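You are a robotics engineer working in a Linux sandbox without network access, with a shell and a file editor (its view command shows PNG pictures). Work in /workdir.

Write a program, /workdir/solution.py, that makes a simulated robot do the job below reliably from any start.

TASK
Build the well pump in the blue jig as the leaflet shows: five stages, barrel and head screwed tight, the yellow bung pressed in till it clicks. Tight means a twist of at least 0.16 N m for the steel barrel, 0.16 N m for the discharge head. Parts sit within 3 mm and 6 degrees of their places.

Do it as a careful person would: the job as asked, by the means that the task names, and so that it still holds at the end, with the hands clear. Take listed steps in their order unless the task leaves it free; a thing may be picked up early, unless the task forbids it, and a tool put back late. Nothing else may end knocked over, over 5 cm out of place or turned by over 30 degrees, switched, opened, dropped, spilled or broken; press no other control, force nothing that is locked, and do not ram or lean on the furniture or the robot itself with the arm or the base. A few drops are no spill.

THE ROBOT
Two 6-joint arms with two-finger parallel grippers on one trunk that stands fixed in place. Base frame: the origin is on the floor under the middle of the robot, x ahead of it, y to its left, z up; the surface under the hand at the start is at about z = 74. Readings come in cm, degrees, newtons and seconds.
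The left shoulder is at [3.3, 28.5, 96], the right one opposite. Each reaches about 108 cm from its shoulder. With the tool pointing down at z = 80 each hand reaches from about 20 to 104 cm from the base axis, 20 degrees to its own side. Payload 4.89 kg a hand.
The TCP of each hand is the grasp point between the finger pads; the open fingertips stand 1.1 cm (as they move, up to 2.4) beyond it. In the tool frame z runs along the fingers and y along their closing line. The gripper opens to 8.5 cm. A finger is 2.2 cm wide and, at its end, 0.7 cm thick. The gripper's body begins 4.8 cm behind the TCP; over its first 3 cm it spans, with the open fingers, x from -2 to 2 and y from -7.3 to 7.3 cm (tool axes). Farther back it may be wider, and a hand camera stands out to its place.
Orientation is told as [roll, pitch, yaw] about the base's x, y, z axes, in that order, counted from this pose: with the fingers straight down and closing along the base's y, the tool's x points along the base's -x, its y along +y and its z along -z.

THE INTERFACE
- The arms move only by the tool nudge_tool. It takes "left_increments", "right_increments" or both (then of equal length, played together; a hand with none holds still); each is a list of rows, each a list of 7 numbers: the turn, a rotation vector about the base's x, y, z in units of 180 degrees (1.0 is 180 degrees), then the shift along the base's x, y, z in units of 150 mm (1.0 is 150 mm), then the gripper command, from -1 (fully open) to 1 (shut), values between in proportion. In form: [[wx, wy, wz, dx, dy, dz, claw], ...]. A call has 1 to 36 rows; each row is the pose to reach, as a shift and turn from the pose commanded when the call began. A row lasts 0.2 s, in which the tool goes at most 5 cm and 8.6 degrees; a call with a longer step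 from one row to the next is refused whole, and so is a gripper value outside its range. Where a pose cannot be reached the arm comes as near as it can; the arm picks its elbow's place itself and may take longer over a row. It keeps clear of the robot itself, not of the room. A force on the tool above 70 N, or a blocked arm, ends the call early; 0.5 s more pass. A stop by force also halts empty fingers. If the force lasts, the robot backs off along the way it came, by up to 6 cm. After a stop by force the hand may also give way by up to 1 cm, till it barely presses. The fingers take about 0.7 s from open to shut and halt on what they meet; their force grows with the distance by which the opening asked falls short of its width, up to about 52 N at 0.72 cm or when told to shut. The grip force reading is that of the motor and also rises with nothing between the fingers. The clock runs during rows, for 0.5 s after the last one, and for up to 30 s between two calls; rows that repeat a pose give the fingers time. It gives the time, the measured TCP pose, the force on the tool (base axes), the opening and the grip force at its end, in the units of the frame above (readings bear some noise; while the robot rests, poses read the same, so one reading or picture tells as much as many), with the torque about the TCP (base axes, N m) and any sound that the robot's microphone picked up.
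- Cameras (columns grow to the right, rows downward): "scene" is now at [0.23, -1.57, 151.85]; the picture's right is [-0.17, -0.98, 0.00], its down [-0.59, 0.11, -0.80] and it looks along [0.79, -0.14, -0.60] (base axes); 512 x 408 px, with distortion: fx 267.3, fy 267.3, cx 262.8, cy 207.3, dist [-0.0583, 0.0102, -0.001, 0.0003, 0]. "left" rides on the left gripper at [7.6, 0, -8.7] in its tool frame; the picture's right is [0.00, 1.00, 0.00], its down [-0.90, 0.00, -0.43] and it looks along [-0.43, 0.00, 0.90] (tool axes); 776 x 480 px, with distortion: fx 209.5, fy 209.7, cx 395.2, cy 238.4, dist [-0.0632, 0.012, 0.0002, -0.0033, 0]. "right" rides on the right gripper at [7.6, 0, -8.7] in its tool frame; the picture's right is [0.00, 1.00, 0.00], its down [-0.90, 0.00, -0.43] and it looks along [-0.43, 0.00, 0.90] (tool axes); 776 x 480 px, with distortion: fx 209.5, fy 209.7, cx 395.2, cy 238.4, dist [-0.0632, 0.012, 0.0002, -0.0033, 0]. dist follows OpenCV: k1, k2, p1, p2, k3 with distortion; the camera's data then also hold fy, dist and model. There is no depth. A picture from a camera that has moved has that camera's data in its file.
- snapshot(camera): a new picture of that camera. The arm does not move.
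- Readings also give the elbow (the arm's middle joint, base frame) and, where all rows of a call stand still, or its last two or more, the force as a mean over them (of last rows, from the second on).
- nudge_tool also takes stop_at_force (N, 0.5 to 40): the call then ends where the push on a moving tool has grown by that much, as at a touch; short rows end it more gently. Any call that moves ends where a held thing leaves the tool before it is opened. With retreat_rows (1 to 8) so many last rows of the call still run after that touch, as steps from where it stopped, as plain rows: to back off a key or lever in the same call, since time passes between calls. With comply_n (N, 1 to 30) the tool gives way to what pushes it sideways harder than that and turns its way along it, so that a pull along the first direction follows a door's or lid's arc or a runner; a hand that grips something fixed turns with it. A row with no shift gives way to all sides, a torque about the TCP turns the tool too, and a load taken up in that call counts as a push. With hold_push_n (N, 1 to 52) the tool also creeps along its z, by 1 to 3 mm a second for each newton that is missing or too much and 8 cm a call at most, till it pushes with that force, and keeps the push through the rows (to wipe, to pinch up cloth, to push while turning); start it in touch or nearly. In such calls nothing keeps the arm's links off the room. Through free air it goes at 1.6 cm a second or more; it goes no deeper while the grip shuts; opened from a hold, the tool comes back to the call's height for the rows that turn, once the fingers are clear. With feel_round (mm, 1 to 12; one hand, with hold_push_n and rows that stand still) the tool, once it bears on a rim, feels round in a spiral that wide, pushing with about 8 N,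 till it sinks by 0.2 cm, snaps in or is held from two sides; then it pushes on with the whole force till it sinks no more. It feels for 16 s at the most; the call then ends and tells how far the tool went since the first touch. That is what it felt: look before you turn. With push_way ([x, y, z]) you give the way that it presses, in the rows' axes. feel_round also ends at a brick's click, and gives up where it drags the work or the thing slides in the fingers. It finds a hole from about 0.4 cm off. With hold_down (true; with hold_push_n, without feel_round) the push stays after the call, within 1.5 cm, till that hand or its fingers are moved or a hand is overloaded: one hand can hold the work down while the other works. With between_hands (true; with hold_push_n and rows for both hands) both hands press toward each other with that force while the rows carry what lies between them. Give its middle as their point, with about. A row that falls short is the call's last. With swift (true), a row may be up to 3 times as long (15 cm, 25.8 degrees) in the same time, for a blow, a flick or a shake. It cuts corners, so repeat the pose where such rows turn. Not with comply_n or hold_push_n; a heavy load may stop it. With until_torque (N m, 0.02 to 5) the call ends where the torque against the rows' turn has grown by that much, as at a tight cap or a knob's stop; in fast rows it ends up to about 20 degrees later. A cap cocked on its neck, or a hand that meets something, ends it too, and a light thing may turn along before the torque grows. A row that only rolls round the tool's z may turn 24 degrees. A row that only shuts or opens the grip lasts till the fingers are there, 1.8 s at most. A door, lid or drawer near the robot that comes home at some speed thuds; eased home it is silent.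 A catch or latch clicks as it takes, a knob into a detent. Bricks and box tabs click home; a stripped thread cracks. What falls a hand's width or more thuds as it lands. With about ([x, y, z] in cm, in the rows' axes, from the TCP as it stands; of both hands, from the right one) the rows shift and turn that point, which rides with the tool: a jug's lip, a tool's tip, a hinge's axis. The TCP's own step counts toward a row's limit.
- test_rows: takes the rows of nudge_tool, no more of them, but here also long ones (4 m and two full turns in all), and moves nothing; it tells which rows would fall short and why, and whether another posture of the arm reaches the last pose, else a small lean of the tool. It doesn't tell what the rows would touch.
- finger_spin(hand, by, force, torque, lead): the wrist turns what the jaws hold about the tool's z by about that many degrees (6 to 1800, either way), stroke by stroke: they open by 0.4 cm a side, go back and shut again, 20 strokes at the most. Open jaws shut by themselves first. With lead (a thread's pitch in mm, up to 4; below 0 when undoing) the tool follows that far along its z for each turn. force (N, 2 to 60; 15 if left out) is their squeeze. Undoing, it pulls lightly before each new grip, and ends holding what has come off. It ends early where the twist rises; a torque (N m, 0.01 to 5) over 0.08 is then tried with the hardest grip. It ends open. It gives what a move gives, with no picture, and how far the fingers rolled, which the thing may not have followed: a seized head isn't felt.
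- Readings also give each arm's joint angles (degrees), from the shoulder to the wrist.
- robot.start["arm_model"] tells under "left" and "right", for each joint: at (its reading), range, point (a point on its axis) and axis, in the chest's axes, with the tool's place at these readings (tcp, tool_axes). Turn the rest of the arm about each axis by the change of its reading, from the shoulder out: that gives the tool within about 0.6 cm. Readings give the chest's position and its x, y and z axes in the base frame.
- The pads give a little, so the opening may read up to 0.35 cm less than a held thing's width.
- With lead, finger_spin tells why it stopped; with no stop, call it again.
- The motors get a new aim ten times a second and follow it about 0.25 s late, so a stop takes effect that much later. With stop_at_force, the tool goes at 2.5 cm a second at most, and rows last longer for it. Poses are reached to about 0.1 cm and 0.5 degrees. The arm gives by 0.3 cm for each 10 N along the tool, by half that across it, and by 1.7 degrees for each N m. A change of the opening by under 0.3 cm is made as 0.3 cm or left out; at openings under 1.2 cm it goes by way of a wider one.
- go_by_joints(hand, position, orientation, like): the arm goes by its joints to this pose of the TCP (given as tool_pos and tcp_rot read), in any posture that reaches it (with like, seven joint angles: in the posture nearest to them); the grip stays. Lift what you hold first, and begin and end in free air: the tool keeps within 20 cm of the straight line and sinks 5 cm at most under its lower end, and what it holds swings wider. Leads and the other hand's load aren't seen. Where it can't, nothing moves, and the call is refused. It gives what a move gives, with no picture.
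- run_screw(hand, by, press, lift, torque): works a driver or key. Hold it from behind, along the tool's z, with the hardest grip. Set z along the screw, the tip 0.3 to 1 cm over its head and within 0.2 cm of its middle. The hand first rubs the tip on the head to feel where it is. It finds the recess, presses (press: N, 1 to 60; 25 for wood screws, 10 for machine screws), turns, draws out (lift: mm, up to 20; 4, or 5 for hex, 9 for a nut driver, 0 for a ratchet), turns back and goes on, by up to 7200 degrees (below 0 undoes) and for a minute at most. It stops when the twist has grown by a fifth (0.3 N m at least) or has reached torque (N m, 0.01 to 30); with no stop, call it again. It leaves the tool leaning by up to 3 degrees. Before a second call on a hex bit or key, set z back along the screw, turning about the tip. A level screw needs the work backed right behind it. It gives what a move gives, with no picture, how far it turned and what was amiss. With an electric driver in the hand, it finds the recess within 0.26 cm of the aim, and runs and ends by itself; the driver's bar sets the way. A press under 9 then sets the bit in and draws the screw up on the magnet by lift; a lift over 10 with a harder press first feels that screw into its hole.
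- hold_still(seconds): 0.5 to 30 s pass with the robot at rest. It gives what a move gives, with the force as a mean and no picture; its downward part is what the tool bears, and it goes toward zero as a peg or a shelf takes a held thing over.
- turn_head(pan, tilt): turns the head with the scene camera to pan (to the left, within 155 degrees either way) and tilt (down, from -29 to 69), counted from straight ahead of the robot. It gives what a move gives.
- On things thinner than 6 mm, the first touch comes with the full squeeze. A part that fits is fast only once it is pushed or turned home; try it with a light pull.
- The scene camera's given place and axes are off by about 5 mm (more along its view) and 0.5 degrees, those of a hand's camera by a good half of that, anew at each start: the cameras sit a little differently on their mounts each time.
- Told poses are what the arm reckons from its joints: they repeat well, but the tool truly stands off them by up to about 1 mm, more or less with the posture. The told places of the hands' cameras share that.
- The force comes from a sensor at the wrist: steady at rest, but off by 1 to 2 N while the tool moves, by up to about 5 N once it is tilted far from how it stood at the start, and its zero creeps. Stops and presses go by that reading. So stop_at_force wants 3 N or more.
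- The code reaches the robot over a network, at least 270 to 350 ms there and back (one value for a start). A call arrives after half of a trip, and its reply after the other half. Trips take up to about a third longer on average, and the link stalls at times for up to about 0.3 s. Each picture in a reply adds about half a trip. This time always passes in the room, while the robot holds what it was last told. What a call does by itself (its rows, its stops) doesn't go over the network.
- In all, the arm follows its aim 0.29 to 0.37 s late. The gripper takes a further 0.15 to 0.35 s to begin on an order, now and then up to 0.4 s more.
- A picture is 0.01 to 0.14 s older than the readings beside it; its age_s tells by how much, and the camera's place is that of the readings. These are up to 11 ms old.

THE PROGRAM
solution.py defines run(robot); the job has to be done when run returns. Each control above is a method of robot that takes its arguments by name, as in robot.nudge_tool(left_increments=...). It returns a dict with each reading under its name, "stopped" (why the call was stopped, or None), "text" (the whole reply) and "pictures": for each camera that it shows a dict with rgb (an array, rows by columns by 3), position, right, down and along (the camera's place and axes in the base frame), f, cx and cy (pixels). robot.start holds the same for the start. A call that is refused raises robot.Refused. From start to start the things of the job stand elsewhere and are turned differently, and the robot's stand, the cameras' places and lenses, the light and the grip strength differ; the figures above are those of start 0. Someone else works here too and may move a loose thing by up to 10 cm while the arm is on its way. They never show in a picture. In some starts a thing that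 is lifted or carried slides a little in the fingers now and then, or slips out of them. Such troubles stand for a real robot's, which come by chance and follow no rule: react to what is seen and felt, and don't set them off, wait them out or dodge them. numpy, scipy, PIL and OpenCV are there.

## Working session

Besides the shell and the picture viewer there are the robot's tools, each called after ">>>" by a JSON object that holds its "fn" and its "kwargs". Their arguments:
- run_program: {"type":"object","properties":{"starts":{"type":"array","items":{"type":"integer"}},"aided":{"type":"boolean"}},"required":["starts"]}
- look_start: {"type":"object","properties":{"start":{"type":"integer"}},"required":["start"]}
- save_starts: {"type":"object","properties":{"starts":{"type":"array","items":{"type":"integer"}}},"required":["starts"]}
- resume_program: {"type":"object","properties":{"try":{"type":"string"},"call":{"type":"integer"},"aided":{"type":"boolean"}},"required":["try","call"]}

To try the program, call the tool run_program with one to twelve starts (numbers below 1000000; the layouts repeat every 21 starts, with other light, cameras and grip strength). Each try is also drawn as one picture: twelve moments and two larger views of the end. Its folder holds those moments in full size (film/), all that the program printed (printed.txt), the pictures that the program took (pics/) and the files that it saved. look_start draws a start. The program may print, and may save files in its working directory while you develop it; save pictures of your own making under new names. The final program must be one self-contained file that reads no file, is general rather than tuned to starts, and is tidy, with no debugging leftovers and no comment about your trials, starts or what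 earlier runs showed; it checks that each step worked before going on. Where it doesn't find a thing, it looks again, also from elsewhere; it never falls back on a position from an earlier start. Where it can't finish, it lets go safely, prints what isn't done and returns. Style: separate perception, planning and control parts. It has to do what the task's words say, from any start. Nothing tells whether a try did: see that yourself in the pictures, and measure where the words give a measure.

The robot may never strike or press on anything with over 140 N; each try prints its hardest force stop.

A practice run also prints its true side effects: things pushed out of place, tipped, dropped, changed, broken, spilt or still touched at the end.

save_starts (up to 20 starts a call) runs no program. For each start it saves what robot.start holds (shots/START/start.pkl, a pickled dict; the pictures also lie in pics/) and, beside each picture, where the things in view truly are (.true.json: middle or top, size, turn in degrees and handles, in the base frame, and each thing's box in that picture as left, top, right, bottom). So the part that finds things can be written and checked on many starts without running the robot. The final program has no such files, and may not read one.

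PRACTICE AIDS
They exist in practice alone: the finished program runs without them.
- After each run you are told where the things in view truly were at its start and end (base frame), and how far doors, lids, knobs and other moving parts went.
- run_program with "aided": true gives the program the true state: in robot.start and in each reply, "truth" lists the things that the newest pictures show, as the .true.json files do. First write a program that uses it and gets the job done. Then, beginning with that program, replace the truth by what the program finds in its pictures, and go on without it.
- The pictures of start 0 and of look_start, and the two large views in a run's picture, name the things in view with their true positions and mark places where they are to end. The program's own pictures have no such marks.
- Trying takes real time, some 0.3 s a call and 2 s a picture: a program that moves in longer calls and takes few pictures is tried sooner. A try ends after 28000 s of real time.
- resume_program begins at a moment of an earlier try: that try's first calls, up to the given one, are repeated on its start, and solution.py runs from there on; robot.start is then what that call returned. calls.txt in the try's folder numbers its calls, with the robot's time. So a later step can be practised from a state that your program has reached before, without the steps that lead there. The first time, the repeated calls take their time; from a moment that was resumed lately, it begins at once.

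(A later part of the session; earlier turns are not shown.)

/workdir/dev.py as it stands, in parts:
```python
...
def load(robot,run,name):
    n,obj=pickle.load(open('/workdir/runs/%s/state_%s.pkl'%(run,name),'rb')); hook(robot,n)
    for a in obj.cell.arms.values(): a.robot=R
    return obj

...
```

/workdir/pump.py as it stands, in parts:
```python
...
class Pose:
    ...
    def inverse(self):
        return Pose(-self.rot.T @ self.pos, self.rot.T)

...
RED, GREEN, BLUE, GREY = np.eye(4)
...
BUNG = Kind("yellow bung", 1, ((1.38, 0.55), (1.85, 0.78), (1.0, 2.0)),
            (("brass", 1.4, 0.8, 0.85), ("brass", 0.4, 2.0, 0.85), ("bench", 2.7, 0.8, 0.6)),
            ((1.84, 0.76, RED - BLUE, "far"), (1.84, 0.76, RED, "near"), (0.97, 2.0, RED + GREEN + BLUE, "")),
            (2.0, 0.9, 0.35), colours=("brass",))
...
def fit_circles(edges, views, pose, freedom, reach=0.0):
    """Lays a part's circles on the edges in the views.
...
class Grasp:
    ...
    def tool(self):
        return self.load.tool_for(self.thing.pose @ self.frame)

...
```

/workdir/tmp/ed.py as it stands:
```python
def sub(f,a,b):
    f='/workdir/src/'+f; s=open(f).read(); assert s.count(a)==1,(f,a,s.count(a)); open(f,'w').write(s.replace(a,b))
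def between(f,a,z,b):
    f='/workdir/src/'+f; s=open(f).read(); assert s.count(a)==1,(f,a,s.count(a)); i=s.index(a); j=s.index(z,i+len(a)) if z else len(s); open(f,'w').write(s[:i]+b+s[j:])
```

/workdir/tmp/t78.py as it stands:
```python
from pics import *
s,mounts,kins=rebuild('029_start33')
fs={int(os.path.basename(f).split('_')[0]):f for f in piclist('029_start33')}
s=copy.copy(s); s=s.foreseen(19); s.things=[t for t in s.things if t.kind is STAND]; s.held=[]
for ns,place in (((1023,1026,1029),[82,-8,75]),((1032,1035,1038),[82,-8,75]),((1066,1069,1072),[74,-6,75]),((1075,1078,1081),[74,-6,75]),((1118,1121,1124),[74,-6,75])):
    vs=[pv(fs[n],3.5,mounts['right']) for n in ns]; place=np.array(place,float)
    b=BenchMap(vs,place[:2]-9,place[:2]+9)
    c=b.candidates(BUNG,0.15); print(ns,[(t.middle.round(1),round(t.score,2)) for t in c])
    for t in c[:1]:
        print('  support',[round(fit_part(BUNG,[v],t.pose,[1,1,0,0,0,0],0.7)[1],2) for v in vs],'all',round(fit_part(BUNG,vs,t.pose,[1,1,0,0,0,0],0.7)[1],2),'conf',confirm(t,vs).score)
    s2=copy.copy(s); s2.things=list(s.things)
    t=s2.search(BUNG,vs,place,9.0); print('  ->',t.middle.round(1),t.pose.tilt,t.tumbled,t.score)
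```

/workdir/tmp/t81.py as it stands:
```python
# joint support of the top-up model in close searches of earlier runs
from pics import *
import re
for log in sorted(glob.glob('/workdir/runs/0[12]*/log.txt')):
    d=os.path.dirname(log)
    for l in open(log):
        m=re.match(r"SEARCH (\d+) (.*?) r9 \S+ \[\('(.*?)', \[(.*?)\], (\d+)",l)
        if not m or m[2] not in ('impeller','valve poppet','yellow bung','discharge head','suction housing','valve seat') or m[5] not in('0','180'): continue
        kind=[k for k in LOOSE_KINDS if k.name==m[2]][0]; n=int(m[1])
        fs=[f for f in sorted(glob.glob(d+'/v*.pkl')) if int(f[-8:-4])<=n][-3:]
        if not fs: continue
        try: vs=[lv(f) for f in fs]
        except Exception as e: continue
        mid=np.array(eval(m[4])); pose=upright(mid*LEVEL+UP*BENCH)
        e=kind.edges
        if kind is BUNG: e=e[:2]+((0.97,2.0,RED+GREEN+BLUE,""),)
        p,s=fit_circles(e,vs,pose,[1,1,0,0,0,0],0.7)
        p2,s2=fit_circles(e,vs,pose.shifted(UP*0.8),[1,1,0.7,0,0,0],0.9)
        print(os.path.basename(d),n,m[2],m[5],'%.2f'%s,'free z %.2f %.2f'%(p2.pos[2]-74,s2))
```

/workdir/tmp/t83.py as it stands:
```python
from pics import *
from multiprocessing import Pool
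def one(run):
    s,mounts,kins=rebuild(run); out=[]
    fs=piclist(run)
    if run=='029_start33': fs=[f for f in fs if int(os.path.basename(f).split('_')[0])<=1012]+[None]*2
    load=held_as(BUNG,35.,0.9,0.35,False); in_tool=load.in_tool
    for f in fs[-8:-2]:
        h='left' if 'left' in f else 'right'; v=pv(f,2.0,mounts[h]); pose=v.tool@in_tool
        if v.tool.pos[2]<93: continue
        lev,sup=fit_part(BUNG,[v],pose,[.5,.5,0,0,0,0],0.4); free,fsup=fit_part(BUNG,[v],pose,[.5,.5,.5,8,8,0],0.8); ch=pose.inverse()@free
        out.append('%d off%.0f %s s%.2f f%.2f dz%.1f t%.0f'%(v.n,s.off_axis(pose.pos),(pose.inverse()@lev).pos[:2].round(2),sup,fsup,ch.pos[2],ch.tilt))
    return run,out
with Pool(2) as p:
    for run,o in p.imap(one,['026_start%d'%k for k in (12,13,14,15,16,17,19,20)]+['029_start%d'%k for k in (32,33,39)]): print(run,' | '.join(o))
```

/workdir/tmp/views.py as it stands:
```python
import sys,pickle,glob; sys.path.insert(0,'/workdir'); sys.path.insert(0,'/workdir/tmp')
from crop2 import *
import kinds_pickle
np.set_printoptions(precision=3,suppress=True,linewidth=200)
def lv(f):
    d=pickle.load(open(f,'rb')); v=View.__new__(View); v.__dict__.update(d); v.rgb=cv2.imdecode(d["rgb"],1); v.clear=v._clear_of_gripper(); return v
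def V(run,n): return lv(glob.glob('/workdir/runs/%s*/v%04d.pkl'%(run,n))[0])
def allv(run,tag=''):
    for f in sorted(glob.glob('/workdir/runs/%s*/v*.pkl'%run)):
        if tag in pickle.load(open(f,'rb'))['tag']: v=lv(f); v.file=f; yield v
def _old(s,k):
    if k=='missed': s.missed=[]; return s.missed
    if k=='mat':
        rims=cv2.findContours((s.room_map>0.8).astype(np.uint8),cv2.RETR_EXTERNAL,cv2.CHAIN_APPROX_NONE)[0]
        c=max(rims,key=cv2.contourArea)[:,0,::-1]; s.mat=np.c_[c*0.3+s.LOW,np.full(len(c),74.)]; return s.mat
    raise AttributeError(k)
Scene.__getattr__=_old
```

```bash
cd /workdir/tmp; cat > t85.py <<'P'
from pics import *
held=[];stand=[]
for d in sorted(glob.glob('/workdir/runs/02[135]_*')):
    for f in sorted(glob.glob(d+'/v*.pkl'))[-25:]:
        raw=pickle.load(open(f,'rb'))
        if raw.get('load') and raw['load'].kind.name==BUNG.name and 'check_hold' in raw['tag']: v=lv(f); held.append((v,v.tool@v.load.in_tool))
for rf,rk,zf in ((1.84,.97,.76),(1.81,.97,.76),(1.81,.955,.76),(1.80,.96,.76),(1.82,.94,.76),(1.81,.955,.78)):
    e=((rf,zf,RED-BLUE,"far"),(rf,zf,RED,"near"),(rk,2.0,RED+GREEN+BLUE,"")); a=[]
    for v,pose in held:
        lev,sup=fit_circles(e,[v],pose,[.5,.5,0,0,0,0],0.4); free,fs=fit_circles(e,[v],pose,[.5,.5,.5,8,8,0],0.8); a.append((sup,fs,(pose.inverse()@free).pos[2]))
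    print(rf,rk,zf,np.percentile(a,[0,10,50,90,100],axis=0).T.round(2).tolist())
P
python3 t85.py; python3 -c "
import pickle
for x in pickle.load(open('held.pkl','rb')):
    if x[9]: print(x[:3],[round(float(y),2) for y in x[3:8]],x[8][-30:])"
```

```text
1.84 0.97 0.76 [[0.57, 0.66, 0.88, 0.97, 1.0], [0.71, 0.84, 0.97, 1.0, 1.0], [-0.34, -0.29, -0.2, -0.07, 0.01]]
1.81 0.97 0.76 [[0.64, 0.73, 0.89, 0.95, 1.0], [0.63, 0.68, 0.75, 0.79, 0.91], [-0.36, -0.16, 0.05, 0.16, 0.21]]
1.81 0.955 0.76 [[0.74, 0.86, 0.94, 1.0, 1.0], [0.74, 0.83, 0.97, 1.0, 1.0], [-0.17, -0.1, 0.0, 0.14, 0.22]]
1.8 0.96 0.76 [[0.68, 0.82, 0.89, 1.0, 1.03], [0.7, 0.73, 0.85, 0.97, 0.97], [-0.26, -0.17, 0.08, 0.21, 0.3]]
1.82 0.94 0.76 [[0.83, 0.86, 0.94, 1.0, 1.0], [0.83, 0.84, 0.97, 1.0, 1.0], [-0.13, -0.1, -0.03, 0.12, 0.15]]
1.81 0.955 0.78 [[0.74, 0.85, 0.97, 1.0, 1.03], [0.74, 0.83, 0.97, 1.0, 1.0], [-0.19, -0.11, -0.01, 0.12, 0.2]]
('valve spring', '021_start64', 723) [0.58, 0.82, -0.1, 4.52, 0.03] do/fit/line_up/check_hold
('steel barrel', '021_start64', 781) [0.19, 0.19, -0.16, 1.73, 0.09] do/fit/line_up/check_hold
('steel barrel', '021_start64', 784) [0.09, 0.21, -0.23, 1.63, 0.09] do/fit/line_up/check_hold
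('steel barrel', '021_start64', 787) [0.13, 0.2, -0.07, 1.74, 0.09] /line_up/find_guide/check_hold
('steel barrel', '021_start64', 790) [0.12, 0.18, -0.44, 1.89, 0.08] do/fit/line_up/check_hold
('steel barrel', '021_start64', 793) [0.12, 0.19, -0.51, 1.92, 0.19] do/fit/line_up/check_hold
('steel barrel', '021_start64', 796) [0.12, 0.21, -0.49, 1.91, 0.19] do/fit/line_up/check_hold
('steel barrel', '021_start64', 890) [0.33, 0.61, -0.52, 0.87, 0.02] do/fit/line_up/check_hold
('valve spring', '021_start66', 699) [0.38, 0.73, 0.53, 6.22, 0.16] do/fit/line_up/check_hold
('valve spring', '021_start66', 702) [0.33, 0.69, 0.48, 5.71, 0.22] do/fit/line_up/check_hold
('valve spring', '021_start66', 705) [0.43, 0.68, 0.42, 6.47, 0.2] do/fit/line_up/check_hold
```

```bash
cd /workdir; python3 - <<'P'
import sys; sys.path.insert(0,'tmp')
from ed import *
sub('b_shapes.py','((1.84, 0.76, RED - BLUE, "far"), (1.84, 0.76, RED, "near"), (0.97, 2.0, RED + GREEN + BLUE, ""))','((1.82, 0.76, RED - BLUE, "far"), (1.82, 0.76, RED, "near"), (0.94, 2.0, RED + GREEN + BLUE, ""))')
P
./build.sh; cd tmp; python3 t78.py | grep -v "^(" ; sed -i 's/if kind is BUNG: e=.*/pass/' t81.py; python3 t81.py | grep bung; python3 t83.py | cut -c1-200 | tail -4; python3 lint.py ../pump.py | tail -2
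```

```text
  support [0.88, 0.93, 0.81] all 0.91 conf 0.9641451855831861
  -> [81.9 -8.  75. ] 0.0 False 0.9641451855831861
  support [0.83, 0.77, 0.79] all 0.82 conf 0.9735952370804742
  -> [81.8 -7.9 75. ] 8.537736462515939e-07 False 0.9735952370804742
  support [0.92, 0.96, 0.81] all 0.94 conf 0.9723404068783994
  -> [74.  -6.1 75. ] 0.0 False 0.9723404068783994
  support [0.82, 0.82, 0.79] all 0.81 conf 0.9769035033436165
  -> [73.9 -6.  75. ] 8.537736462515939e-07 False 0.9769035033436165
  support [0.85, 0.82, 0.77] all 0.83 conf 0.9789154203340137
  -> [74.  -5.9 75. ] 8.537736462515939e-07 False 0.9789154203340137
021_start63 1025 yellow bung 180 0.33 free z 0.59 0.55
022_start86 137 yellow bung 180 0.24 free z 0.65 0.56
022_start86 218 yellow bung 0 0.71 free z 0.15 0.76
022_start90 177 yellow bung 180 0.21 free z 0.67 0.55
022_start90 221 yellow bung 0 0.68 free z 0.22 0.87
022_start91 287 yellow bung 0 0.77 free z 0.12 0.84
026_start20 989 off10 [0.04 0.02] s1.00 f0.97 dz-0.1 t1 | 992 off5 [0.04 0.02] s1.00 f0.97 dz-0.1 t1 | 995 off0 [0.03 0.03] s0.95 f0.92 dz-0.1 t1 | 998 off0 [0.03 0.03] s0.97 f0.95 dz-0.1 t0 | 1001 of
029_start32 1083 off10 [ 0.06 -0.  ] s1.00 f1.00 dz-0.1 t1 | 1086 off5 [0.06 0.  ] s1.00 f1.00 dz-0.1 t0 | 1089 off0 [0.06 0.  ] s0.97 f0.97 dz-0.1 t1
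029_start33 1003 off10 [ 0.01 -0.01] s0.89 f0.97 dz-0.2 t1 | 1006 off5 [ 0.02 -0.02] s0.80 f1.00 dz-0.3 t0 | 1009 off0 [-0.   -0.02] s0.89 f1.00 dz-0.3 t1 | 1012 off0 [ 0.01 -0.01] s0.80 f0.97 dz-0.3 
029_start39 1094 off10 [-0.01  0.  ] s1.00 f0.97 dz-0.1 t1 | 1097 off5 [-0.01 -0.  ] s1.00 f1.00 dz-0.1 t1 | 1100 off0 [-0.02 -0.  ] s0.97 f0.97 dz-0.1 t1 | 1103 off0 [-0.02  0.  ] s0.97 f0.97 dz-0.2 
unused []
long lines 0 lines 2400
```

```bash
cd /workdir; cp pump.py solution.py; cp pump.py tmp/pump_030.py; python3 -c "import solution"
```

```text
(no output)
```

>>> {"fn": "run_program", "kwargs": {"starts": [52,54,126,127,128,129,130,131,132,133,134,135]}}

```text
start 52: the program ran to its end; ended at 2015 s after 1025 calls; force stops 0; side effects: none; picture: runs/031_start52/film.png
truly, at the start (base frame, cm): suction housing middle [82.4, 22.9, 76.6], turned -31.0 degrees; strainer band middle [80.3, -4.4, 75.0], turned 62.0 degrees; pump shaft middle [94.5, 30.0, 81.4], turned -90.0 degrees; stage impeller middle [91.4, -5.3, 74.8], turned -1.0 degrees; stage diffuser middle [74.1, 10.7, 75.0], turned -48.0 degrees; stage impeller middle [80.2, 43.8, 74.8], turned 167.0 degrees; stage diffuser middle [69.4, -2.6, 75.0], turned -83.0 degrees; stage impeller middle [70.0, 19.0, 74.8], turned 178.0 degrees; stage diffuser middle [95.8, -16.0, 75.0], turned -98.0 degrees; stage impeller middle [105.0, 31.6, 74.8], turned 11.0 degrees; stage diffuser middle [83.7, -31.4, 75.0], turned -20.0 degrees; stage impeller middle [84.5, 31.5, 74.8], turned -80.0 degrees; stage diffuser middle [69.3, -27.9, 75.0], turned -49.0 degrees; bronze bush middle [90.9, 14.1, 74.7], turned -74.0 degrees; valve seat middle [94.0, 41.2, 75.0], turned 95.0 degrees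; valve poppet middle [74.5, 33.3, 74.9], turned 102.0 degrees
truly, at the end (base frame, cm): suction housing middle [86.0, 5.0, 77.6], turned -1.0 degrees; strainer band middle [86.0, 5.0, 77.6], turned 89.0 degrees; valve poppet middle [86.0, 5.0, 90.6], turned 83.0 degrees; valve spring middle [86.1, 5.1, 91.0], turned -42.0 degrees; steel barrel middle [86.0, 5.0, 84.8], turned 120.0 degrees; discharge head middle [86.0, 5.0, 92.0], turned 42.0 degrees; transit bung middle [86.0, 5.0, 94.5], turned -109.0 degrees
The steel barrel does not meet its thread.
The steel barrel is tightened with 0.51 N m after 2.98 turns.
The discharge head is tightened with 0.50 N m after 3.02 turns.
The pump is built.

start 54: the program ran to its end; ended at 1874 s after 980 calls; force stops 0; side effects: none; picture: runs/031_start54/film.png
truly, at the start (base frame, cm): suction housing middle [73.5, 17.3, 76.6], turned -86.0 degrees; strainer band middle [76.8, 5.4, 75.0], turned -39.0 degrees; pump shaft middle [94.5, 35.0, 81.4], turned -90.0 degrees; stage impeller middle [70.7, 27.3, 74.8], turned 111.0 degrees; stage diffuser middle [87.3, -2.5, 75.0], turned -117.0 degrees; stage impeller middle [98.0, 5.1, 74.8], turned 175.0 degrees; stage diffuser middle [66.6, 7.3, 75.0], turned 53.0 degrees; stage impeller middle [79.1, 39.2, 74.8], turned -88.0 degrees; stage diffuser middle [75.5, -30.8, 75.0], turned -155.0 degrees; stage impeller middle [92.2, 45.7, 74.8], turned -125.0 degrees; stage diffuser middle [84.9, -31.5, 75.0], turned 169.0 degrees; stage impeller middle [101.7, 48.9, 74.8], turned -125.0 degrees; stage diffuser middle [76.7, -19.3, 75.0], turned 32.0 degrees; bronze bush middle [94.7, 24.3, 74.7], turned -95.0 degrees; valve seat middle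 [87.3, 27.6, 75.0], turned -58.0 degrees; valve poppet middle [79.3, 48.3, 74.9], turned 27.0 degrees
truly, at the end (base frame, cm): suction housing middle [86.0, 10.0, 77.6], turned -91.0 degrees; strainer band middle [86.1, 10.0, 77.6], turned 23.0 degrees; stage diffuser middle [86.0, 10.0, 87.7], turned -112.0 degrees; stage diffuser middle [86.0, 10.0, 81.0], turned 61.0 degrees; stage diffuser middle [86.0, 10.0, 82.7], turned -133.0 degrees; stage diffuser middle [86.0, 10.0, 86.0], turned -167.0 degrees; stage diffuser middle [86.0, 10.0, 84.3], turned 45.0 degrees; valve seat middle [86.0, 10.0, 89.5], turned -79.0 degrees; valve poppet middle [86.0, 10.0, 90.6], turned -1.0 degrees; valve spring middle [85.9, 10.0, 91.0], turned 134.0 degrees; steel barrel middle [86.0, 10.0, 84.8], turned -108.0 degrees; discharge head middle [86.0, 10.0, 92.0], turned 5.0 degrees; transit bung middle [86.0, 10.0, 94.5], turned 60.0 degrees
The steel barrel is tightened with 0.78 N m after 3.00 turns.
The discharge head is tightened with 0.59 N m after 3.00 turns.
The pump is built.

start 126: the program ran to its end; ended at 416 s after 227 calls; force stops 0; side effects: none; picture: runs/031_start126/film.png
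truly, at the start (base frame, cm): suction housing middle [81.4, 21.5, 76.6], turned -124.0 degrees; strainer band middle [81.3, -25.9, 75.0], turned 156.0 degrees; pump shaft middle [94.5, 20.0, 81.4], turned -90.0 degrees; stage impeller middle [103.3, 24.0, 74.8], turned 178.0 degrees; stage diffuser middle [71.8, -13.0, 75.0], turned 26.0 degrees; stage impeller middle [87.4, 44.8, 74.8], turned -8.0 degrees; stage diffuser middle [66.6, -34.1, 75.0], turned -56.0 degrees; stage impeller middle [82.4, 33.4, 74.8], turned -172.0 degrees; stage diffuser middle [68.3, -46.3, 75.0], turned -163.0 degrees; stage impeller middle [91.2, -15.6, 74.8], turned 88.0 degrees; stage diffuser middle [68.8, -22.2, 75.0], turned -116.0 degrees; stage impeller middle [104.3, 34.7, 74.8], turned -39.0 degrees; stage diffuser middle [79.0, -36.2, 75.0], turned -157.0 degrees; bronze bush middle [74.6, 11.4, 74.7], turned 11.0 degrees; valve seat middle [74.5, 2.5, 75.0], turned -2.0 degrees; valve poppet middle [72.8, 32.6, 74.9], turned -143.0 degrees
truly, at the end (base frame, cm): suction housing middle [86.0, -5.1, 77.6], turned -90.0 degrees; strainer band middle [86.1, -5.1, 77.6], turned 168.0 degrees; pump shaft middle [84.4, -0.6, 79.1], turned -139.0 degrees; stage impeller middle [103.3, 24.0, 74.8], turned 178.0 degrees; stage diffuser middle [71.8, -13.0, 75.0], turned 26.0 degrees; stage impeller middle [87.4, 44.8, 74.8], turned -8.0 degrees; stage diffuser middle [66.6, -34.1, 75.0], turned -56.0 degrees; stage impeller middle [82.4, 33.4, 74.8], turned -172.0 degrees; stage diffuser middle [68.3, -46.3, 75.0], turned -163.0 degrees; stage impeller middle [91.2, -15.6, 74.8], turned 88.0 degrees; stage diffuser middle [68.8, -22.2, 75.0], turned -116.0 degrees; stage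 impeller middle [104.3, 34.7, 74.8], turned -39.0 degrees; stage diffuser middle [79.0, -36.2, 75.0], turned -157.0 degrees; bronze bush middle [74.6, 11.4, 74.7], turned 11.0 degrees; valve seat middle [74.5, 2.5, 75.0], turned -2.0 degrees; valve poppet middle [72.8, 32.6, 74.9], turned -143.0 degrees
The pump shaft is not in its place.
Stopped: no way to take the pump shaft. Not fitted: pump shaft, impeller, diffuser, impeller, diffuser, impeller, diffuser, impeller, diffuser, impeller, diffuser, bronze bush, valve seat, valve poppet, valve spring, steel barrel, discharge head, yellow bung.

start 127: the program ran to its end; ended at 2019 s after 1033 calls; force stops 0; side effects: none; picture: runs/031_start127/film.png
truly, at the start (base frame, cm): suction housing middle [88.2, -9.5, 76.6], turned 162.0 degrees; strainer band middle [77.8, -6.0, 75.0], turned -147.0 degrees; pump shaft middle [94.5, 30.0, 81.4], turned -90.0 degrees; stage impeller middle [72.1, 17.5, 74.8], turned -35.0 degrees; stage diffuser middle [68.1, -4.4, 75.0], turned -135.0 degrees; stage impeller middle [85.3, 22.4, 74.8], turned -180.0 degrees; stage diffuser middle [76.7, -19.3, 75.0], turned -57.0 degrees; stage impeller middle [80.7, 31.0, 74.8], turned -9.0 degrees; stage diffuser middle [85.7, -40.8, 75.0], turned -53.0 degrees; stage impeller middle [95.3, 48.1, 74.8], turned -29.0 degrees; stage diffuser middle [65.3, -18.2, 75.0], turned -158.0 degrees; stage impeller middle [90.1, 37.2, 74.8], turned -159.0 degrees; stage diffuser middle [70.2, -33.3, 75.0], turned 79.0 degrees; bronze bush middle [65.3, 24.4, 74.7], turned 164.0 degrees; valve seat middle [96.7, 19.4, 75.0], turned 52.0 degrees; valve poppet middle [103.9, 38.2, 74.9], turned 111.0 degrees
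truly, at the end (base frame, cm): suction housing middle [86.0, 5.0, 77.6], turned 180.0 degrees; strainer band middle [86.0, 5.0, 77.6], turned -152.0 degrees; valve poppet middle [85.9, 5.0, 90.6], turned 89.0 degrees; valve spring middle [85.8, 5.0, 91.0], turned -171.0 degrees; steel barrel middle [86.0, 5.0, 84.8], turned -88.0 degrees; discharge head middle [86.0, 5.0, 92.0], turned -42.0 degrees; transit bung middle [86.0, 5.0, 94.5], turned 12.0 degrees
Looking for a part: the impeller has slipped out of the fingers.
The steel barrel does not meet its thread.
The steel barrel is tightened with 0.87 N m after 3.01 turns.
The discharge head is tightened with 0.69 N m after 3.01 turns.
The pump is built.

start 128: the program ran to its end; ended at 1896 s after 955 calls; force stops 0; side effects: none; picture: runs/031_start128/film.png
truly, at the start (base frame, cm): suction housing middle [88.6, 15.7, 76.6], turned -175.0 degrees; strainer band middle [75.3, 3.6, 75.0], turned -91.0 degrees; pump shaft middle [94.5, 25.0, 81.4], turned -90.0 degrees; stage impeller middle [77.0, 12.4, 74.8], turned -60.0 degrees; stage diffuser middle [86.7, -26.0, 75.0], turned -155.0 degrees; stage impeller middle [72.5, -3.9, 74.8], turned -180.0 degrees; stage diffuser middle [72.4, -39.7, 75.0], turned -24.0 degrees; stage impeller middle [94.8, 40.2, 74.8], turned 85.0 degrees; stage diffuser middle [77.7, -21.3, 75.0], turned -92.0 degrees; stage impeller middle [72.5, 31.5, 74.8], turned 88.0 degrees; stage diffuser middle [89.8, -34.7, 75.0], turned 97.0 degrees; stage impeller middle [83.9, 48.1, 74.8], turned -74.0 degrees; stage diffuser middle [99.6, -25.6, 75.0], turned -85.0 degrees; bronze bush middle [97.9, 45.7, 74.7], turned -150.0 degrees; valve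 seat middle [83.9, 30.6, 75.0], turned -94.0 degrees; valve poppet middle [67.9, 21.4, 74.9], turned 80.0 degrees
truly, at the end (base frame, cm): suction housing middle [86.0, 0.0, 77.6], turned 179.0 degrees; strainer band middle [86.0, 0.0, 77.6], turned -82.0 degrees; valve seat middle [86.0, 0.0, 89.5], turned -118.0 degrees; valve poppet middle [86.0, 0.0, 90.6], turned 68.0 degrees; valve spring middle [86.0, 0.0, 91.0], turned -57.0 degrees; steel barrel middle [86.0, 0.0, 84.8], turned -127.0 degrees; discharge head middle [86.0, 0.0, 92.0], turned 83.0 degrees; transit bung middle [86.0, 0.0, 94.5], turned -3.0 degrees
The steel barrel is tightened with 0.50 N m after 2.98 turns.
The discharge head is tightened with 0.76 N m after 3.02 turns.
The pump is built.

start 129: the program ran to its end; ended at 1941 s after 1031 calls; force stops 0; side effects: none; picture: runs/031_start129/film.png
truly, at the start (base frame, cm): suction housing middle [78.8, 18.3, 76.6], turned 82.0 degrees; strainer band middle [97.6, -11.5, 75.0], turned 82.0 degrees; pump shaft middle [94.5, 25.0, 81.4], turned -90.0 degrees; stage impeller middle [65.2, -10.2, 74.8], turned -12.0 degrees; stage diffuser middle [84.0, -27.4, 75.0], turned 18.0 degrees; stage impeller middle [68.6, 37.1, 74.8], turned -124.0 degrees; stage diffuser middle [66.6, -37.3, 75.0], turned -45.0 degrees; stage impeller middle [75.8, 28.5, 74.8], turned 4.0 degrees; stage diffuser middle [67.3, 3.5, 75.0], turned 173.0 degrees; stage impeller middle [89.8, 19.8, 74.8], turned -88.0 degrees; stage diffuser middle [87.6, -37.0, 75.0], turned -122.0 degrees; stage impeller middle [78.1, 9.1, 74.8], turned 77.0 degrees; stage diffuser middle [68.0, -24.3, 75.0], turned 0.0 degrees; bronze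 bush middle [73.7, 2.8, 74.7], turned -105.0 degrees; valve seat middle [96.3, 12.4, 75.0], turned -10.0 degrees; valve poppet middle [88.6, 12.6, 74.9], turned 53.0 degrees
truly, at the end (base frame, cm): suction housing middle [86.0, 0.0, 77.6], turned -1.0 degrees; strainer band middle [86.0, 0.1, 77.6], turned 91.0 degrees; stage diffuser middle [85.9, 0.0, 87.7], turned 33.0 degrees; stage diffuser middle [86.0, 0.0, 81.0], turned -24.0 degrees; stage diffuser middle [86.0, 0.0, 84.3], turned 167.0 degrees; stage diffuser middle [86.0, 0.0, 86.0], turned -103.0 degrees; stage diffuser middle [86.0, 0.0, 82.7], turned 10.0 degrees; valve seat middle [86.0, 0.0, 89.5], turned -45.0 degrees; valve poppet middle [85.9, 0.0, 90.6], turned 45.0 degrees; valve spring middle [85.9, -0.1, 91.0], turned 50.0 degrees; steel barrel middle [86.0, 0.0, 84.8], turned -124.0 degrees; discharge head middle [86.0, 0.0, 92.0], turned -135.0 degrees; transit bung middle [86.0, 0.0, 94.5], turned 86.0 degrees
Looking for a part: the suction housing has slipped out of the fingers.
The steel barrel is tightened with 0.67 N m after 3.01 turns.
The discharge head is tightened with 0.70 N m after 3.01 turns.
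The pump is built.

start 130: the program ran to its end; ended at 2143 s after 1105 calls; force stops 0; side effects: none; picture: runs/031_start130/film.png
truly, at the start (base frame, cm): suction housing middle [95.9, 4.3, 76.6], turned 89.0 degrees; strainer band middle [66.9, 8.8, 75.0], turned 39.0 degrees; pump shaft middle [94.5, 30.0, 81.4], turned -90.0 degrees; stage impeller middle [81.7, -12.3, 74.8], turned -103.0 degrees; stage diffuser middle [98.2, -39.8, 75.0], turned -161.0 degrees; stage impeller middle [85.1, 47.9, 74.8], turned 12.0 degrees; stage diffuser middle [72.5, -16.8, 75.0], turned -94.0 degrees; stage impeller middle [67.9, 28.5, 74.8], turned 23.0 degrees; stage diffuser middle [65.9, -41.5, 75.0], turned -41.0 degrees; stage impeller middle [81.0, 33.8, 74.8], turned -136.0 degrees; stage diffuser middle [66.8, -7.9, 75.0], turned -115.0 degrees; stage impeller middle [73.7, 44.8, 74.8], turned 144.0 degrees; stage diffuser middle [85.9, -24.8, 75.0], turned -37.0 degrees; bronze bush middle [77.5, 18.8, 74.7], turned -30.0 degrees; valve seat middle [85.0, 21.8, 75.0], turned -31.0 degrees; valve poppet middle [95.0, 15.9, 74.9], turned -32.0 degrees
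truly, at the end (base frame, cm): suction housing middle [86.0, 5.0, 77.6], turned 89.0 degrees; strainer band middle [86.0, 5.0, 77.6], turned 38.0 degrees; valve seat middle [86.0, 5.0, 89.5], turned -43.0 degrees; valve poppet middle [86.0, 5.0, 90.6], turned -41.0 degrees; valve spring middle [86.0, 5.0, 91.0], turned 56.0 degrees; steel barrel middle [86.0, 5.0, 84.8], turned 106.0 degrees; discharge head middle [86.0, 5.0, 92.0], turned 96.0 degrees; transit bung middle [86.0, 5.0, 94.5], turned 38.0 degrees
Looking for a part: the strainer band has slipped out of the fingers.
The steel barrel does not meet its thread.
The steel barrel is tightened with 0.70 N m after 3.00 turns.
The discharge head is tightened with 0.50 N m after 3.00 turns.
The pump is built.

start 131: the program ran to its end; ended at 1973 s after 1004 calls; force stops 0; side effects: none; picture: runs/031_start131/film.png
truly, at the start (base frame, cm): suction housing middle [96.2, 37.0, 76.6], turned 7.0 degrees; strainer band middle [68.1, -9.2, 75.0], turned 67.0 degrees; pump shaft middle [94.5, 25.0, 81.4], turned -90.0 degrees; stage impeller middle [74.6, -0.3, 74.8], turned -101.0 degrees; stage diffuser middle [96.0, -2.9, 75.0], turned -116.0 degrees; stage impeller middle [104.4, 29.9, 74.8], turned 98.0 degrees; stage diffuser middle [105.2, -25.3, 75.0], turned 137.0 degrees; stage impeller middle [76.2, 10.1, 74.8], turned -27.0 degrees; stage diffuser middle [83.4, -13.2, 75.0], turned -28.0 degrees; stage impeller middle [85.3, 33.5, 74.8], turned 95.0 degrees; stage diffuser middle [66.1, 2.4, 75.0], turned -77.0 degrees; stage impeller middle [66.6, 30.0, 74.8], turned 21.0 degrees; stage diffuser middle [92.4, -31.3, 75.0], turned 77.0 degrees; bronze bush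 middle [69.6, 37.4, 74.7], turned -92.0 degrees; valve seat middle [87.6, 17.7, 75.0], turned 105.0 degrees; valve poppet middle [65.4, 44.6, 74.9], turned -160.0 degrees
truly, at the end (base frame, cm): suction housing middle [86.0, 0.0, 77.6], turned -1.0 degrees; strainer band middle [86.0, 0.1, 77.6], turned 66.0 degrees; stage diffuser middle [85.9, 0.0, 87.7], turned -126.0 degrees; stage diffuser middle [86.0, 0.0, 86.0], turned 163.0 degrees; stage diffuser middle [86.0, 0.0, 82.7], turned -19.0 degrees; stage diffuser middle [86.0, 0.0, 81.0], turned -72.0 degrees; stage diffuser middle [86.0, 0.0, 84.3], turned 102.0 degrees; valve seat middle [85.9, 0.0, 89.5], turned 76.0 degrees; valve poppet middle [85.9, 0.0, 90.6], turned 163.0 degrees; valve spring middle [85.8, 0.0, 91.0], turned -42.0 degrees; steel barrel middle [86.0, 0.0, 84.8], turned -107.0 degrees; discharge head middle [86.0, 0.0, 92.0], turned -45.0 degrees; transit bung middle [86.0, 0.0, 94.5], turned -88.0 degrees
The steel barrel does not meet its thread.
The steel barrel is tightened with 0.63 N m after 3.01 turns.
The discharge head is tightened with 0.60 N m after 3.01 turns.
The pump is built.

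start 132: the program ran to its end; ended at 1878 s after 940 calls; force stops 0; side effects: none; picture: runs/031_start132/film.png
truly, at the start (base frame, cm): suction housing middle [90.1, 1.5, 76.6], turned 17.0 degrees; strainer band middle [78.1, -26.9, 75.0], turned 140.0 degrees; pump shaft middle [94.5, 15.0, 81.4], turned -90.0 degrees; stage impeller middle [75.4, 25.5, 74.8], turned 161.0 degrees; stage diffuser middle [67.3, -22.5, 75.0], turned 113.0 degrees; stage impeller middle [85.1, 24.3, 74.8], turned 147.0 degrees; stage diffuser middle [89.9, -29.8, 75.0], turned -41.0 degrees; stage impeller middle [97.7, 33.5, 74.8], turned 164.0 degrees; stage diffuser middle [100.7, -30.4, 75.0], turned -94.0 degrees; stage impeller middle [84.2, 36.3, 74.8], turned 37.0 degrees; stage diffuser middle [71.3, -40.3, 75.0], turned 115.0 degrees; stage impeller middle [70.8, 9.8, 74.8], turned -79.0 degrees; stage diffuser middle [94.9, -47.9, 75.0], turned 120.0 degrees; bronze bush middle [79.9, 1.6, 74.7], turned 48.0 degrees; valve seat middle [95.5, -19.5, 75.0], turned 102.0 degrees; valve poppet middle [78.4, 7.3, 74.9], turned 174.0 degrees
truly, at the end (base frame, cm): suction housing middle [86.0, -10.0, 77.6], turned -1.0 degrees; strainer band middle [86.0, -10.0, 77.6], turned 151.0 degrees; stage diffuser middle [86.0, -10.0, 81.0], turned 115.0 degrees; stage diffuser middle [86.0, -10.0, 84.3], turned -28.0 degrees; stage diffuser middle [86.0, -10.0, 87.7], turned -79.0 degrees; stage diffuser middle [86.0, -10.0, 82.7], turned 136.0 degrees; stage diffuser middle [86.0, -10.0, 86.0], turned 146.0 degrees; valve seat middle [86.0, -10.0, 89.5], turned 105.0 degrees; valve poppet middle [86.0, -10.0, 90.6], turned 163.0 degrees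; valve spring middle [86.0, -10.0, 91.0], turned -63.0 degrees; steel barrel middle [86.0, -10.0, 84.8], turned -120.0 degrees; discharge head middle [86.0, -10.0, 92.0], turned 130.0 degrees; transit bung middle [86.0, -10.0, 94.5], turned 2.0 degrees
The steel barrel is tightened with 0.54 N m after 2.98 turns.
The discharge head is tightened with 0.52 N m after 3.00 turns.
The pump is built.

start 133: the program ran to its end; ended at 2114 s after 1152 calls; force stops 0; side effects: none; picture: runs/031_start133/film.png
truly, at the start (base frame, cm): suction housing middle [85.1, -12.2, 76.6], turned -7.0 degrees; strainer band middle [76.5, -17.6, 75.0], turned -80.0 degrees; pump shaft middle [94.5, 25.0, 81.4], turned -90.0 degrees; stage impeller middle [80.7, 18.5, 74.8], turned 4.0 degrees; stage diffuser middle [97.0, -4.7, 75.0], turned 111.0 degrees; stage impeller middle [88.7, 36.4, 74.8], turned 4.0 degrees; stage diffuser middle [98.6, -22.7, 75.0], turned 66.0 degrees; stage impeller middle [111.2, 26.7, 74.8], turned 64.0 degrees; stage diffuser middle [73.4, -0.3, 75.0], turned -140.0 degrees; stage impeller middle [72.5, 33.8, 74.8], turned 113.0 degrees; stage diffuser middle [73.4, -36.6, 75.0], turned -98.0 degrees; stage impeller middle [81.1, 29.6, 74.8], turned -157.0 degrees; stage diffuser middle [77.8, -27.8, 75.0], turned -176.0 degrees; bronze bush middle [66.2, 41.1, 74.7], turned -179.0 degrees; valve seat middle [66.8, 10.5, 75.0], turned -141.0 degrees; valve poppet middle [93.8, 42.7, 74.9], turned -100.0 degrees
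truly, at the end (base frame, cm): suction housing middle [86.0, 0.0, 77.6], turned -1.0 degrees; strainer band middle [86.1, 0.0, 77.6], turned -136.0 degrees; stage diffuser middle [86.0, 0.0, 84.3], turned 128.0 degrees; stage diffuser middle [86.0, 0.0, 86.0], turned 106.0 degrees; stage diffuser middle [86.0, 0.0, 87.7], turned -113.0 degrees; stage diffuser middle [86.0, 0.0, 82.7], turned -74.0 degrees; stage diffuser middle [86.0, 0.0, 81.0], turned -159.0 degrees; valve seat middle [85.9, 0.0, 89.5], turned -143.0 degrees; valve poppet middle [85.9, 0.0, 90.6], turned -128.0 degrees; valve spring middle [85.8, 0.0, 91.0], turned -146.0 degrees; steel barrel middle [86.0, 0.0, 84.8], turned -120.0 degrees; discharge head middle [86.0, 0.0, 92.0], turned 0.0 degrees; transit bung middle [86.0, 0.0, 94.5], turned 146.0 degrees
Looking for a part: the diffuser has slipped out of the fingers.
Looking for a part: the bronze bush has slipped out of the fingers.
The steel barrel does not meet its thread.
The steel barrel is tightened with 0.86 N m after 3.01 turns.
The discharge head is tightened with 0.67 N m after 3.00 turns.
The pump is built.

start 134: the program ran to its end; ended at 2047 s after 1019 calls; force stops 0; side effects: none; picture: runs/031_start134/film.png
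truly, at the start (base frame, cm): suction housing middle [76.1, 17.6, 76.6], turned 8.0 degrees; strainer band middle [101.6, -36.3, 75.0], turned -179.0 degrees; pump shaft middle [94.5, 30.0, 81.4], turned -90.0 degrees; stage impeller middle [66.4, 16.2, 74.8], turned 42.0 degrees; stage diffuser middle [68.3, -10.5, 75.0], turned -171.0 degrees; stage impeller middle [76.2, 25.4, 74.8], turned 85.0 degrees; stage diffuser middle [94.2, -9.7, 75.0], turned -115.0 degrees; stage impeller middle [65.8, 44.8, 74.8], turned 123.0 degrees; stage diffuser middle [78.9, -30.0, 75.0], turned -99.0 degrees; stage impeller middle [64.8, 24.7, 74.8], turned 73.0 degrees; stage diffuser middle [67.4, -31.1, 75.0], turned 127.0 degrees; stage impeller middle [91.7, 52.1, 74.8], turned 38.0 degrees; stage diffuser middle [92.1, -31.4, 75.0], turned 26.0 degrees; bronze bush middle [89.8, 35.8, 74.7], turned -48.0 degrees; valve seat middle [99.2, 16.1, 75.0], turned 136.0 degrees; valve poppet middle [78.7, 43.9, 74.9], turned 86.0 degrees
truly, at the end (base frame, cm): suction housing middle [86.0, 5.0, 77.6], turned -1.0 degrees; strainer band middle [86.0, 5.0, 77.6], turned -162.0 degrees; stage diffuser middle [85.9, 5.0, 86.0], turned 178.0 degrees; stage diffuser middle [85.9, 5.0, 87.7], turned -108.0 degrees; stage diffuser middle [86.0, 5.0, 82.7], turned -79.0 degrees; stage diffuser middle [86.0, 5.0, 81.0], turned 146.0 degrees; stage diffuser middle [85.9, 5.0, 84.3], turned 43.0 degrees; valve seat middle [86.0, 5.0, 89.5], turned 124.0 degrees; valve poppet middle [85.9, 5.0, 90.6], turned 59.0 degrees; valve spring middle [85.9, 5.1, 91.0], turned 60.0 degrees; steel barrel middle [86.0, 5.0, 84.8], turned -111.0 degrees; discharge head middle [86.0, 5.0,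 92.0], turned 8.0 degrees; transit bung middle [86.0, 5.0, 94.5], turned 86.0 degrees
Looking for a part: the impeller has slipped out of the fingers.
The steel barrel is tightened with 0.62 N m after 3.02 turns.
Taking a part anew: the discharge head has slid in the fingers.
The discharge head is tightened with 0.52 N m after 2.99 turns.
The pump is built.

start 135: the program ran to its end; ended at 2021 s after 1076 calls; force stops 0; side effects: none; picture: runs/031_start135/film.png
truly, at the start (base frame, cm): suction housing middle [96.1, 13.2, 76.6], turned 19.0 degrees; strainer band middle [70.7, 9.7, 75.0], turned 85.0 degrees; pump shaft middle [94.5, 25.0, 81.4], turned -90.0 degrees; stage impeller middle [99.0, -0.1, 74.8], turned -115.0 degrees; stage diffuser middle [68.8, -24.8, 75.0], turned 6.0 degrees; stage impeller middle [78.3, 47.4, 74.8], turned -63.0 degrees; stage diffuser middle [77.1, -24.2, 75.0], turned -102.0 degrees; stage impeller middle [83.5, 12.7, 74.8], turned -63.0 degrees; stage diffuser middle [74.7, -8.9, 75.0], turned -43.0 degrees; stage impeller middle [70.2, 17.1, 74.8], turned -106.0 degrees; stage diffuser middle [88.1, -53.0, 75.0], turned 149.0 degrees; stage impeller middle [86.4, 39.4, 74.8], turned -65.0 degrees; stage diffuser middle [83.9, -36.2, 75.0], turned 152.0 degrees; bronze bush middle [74.9, 28.0, 74.7], turned -134.0 degrees; valve seat middle [97.5, -16.7, 75.0], turned -63.0 degrees; valve poppet middle [84.4, 30.9, 74.9], turned -5.0 degrees
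truly, at the end (base frame, cm): suction housing middle [86.0, 0.0, 77.6], turned -1.0 degrees; strainer band middle [86.0, -0.1, 77.6], turned 84.0 degrees; valve seat middle [85.9, 0.0, 89.5], turned -53.0 degrees; valve poppet middle [85.9, 0.0, 90.6], turned -27.0 degrees; valve spring middle [85.8, 0.1, 91.0], turned 68.0 degrees; steel barrel middle [86.0, 0.0, 84.8], turned 98.0 degrees; discharge head middle [86.0, 0.0, 92.0], turned -44.0 degrees; transit bung middle [86.0, 0.0, 94.5], turned 9.0 degrees
The steel barrel does not meet its thread.
The steel barrel is tightened with 0.98 N m after 3.01 turns.
The discharge head is tightened with 0.51 N m after 3.00 turns.
The pump is built.
```

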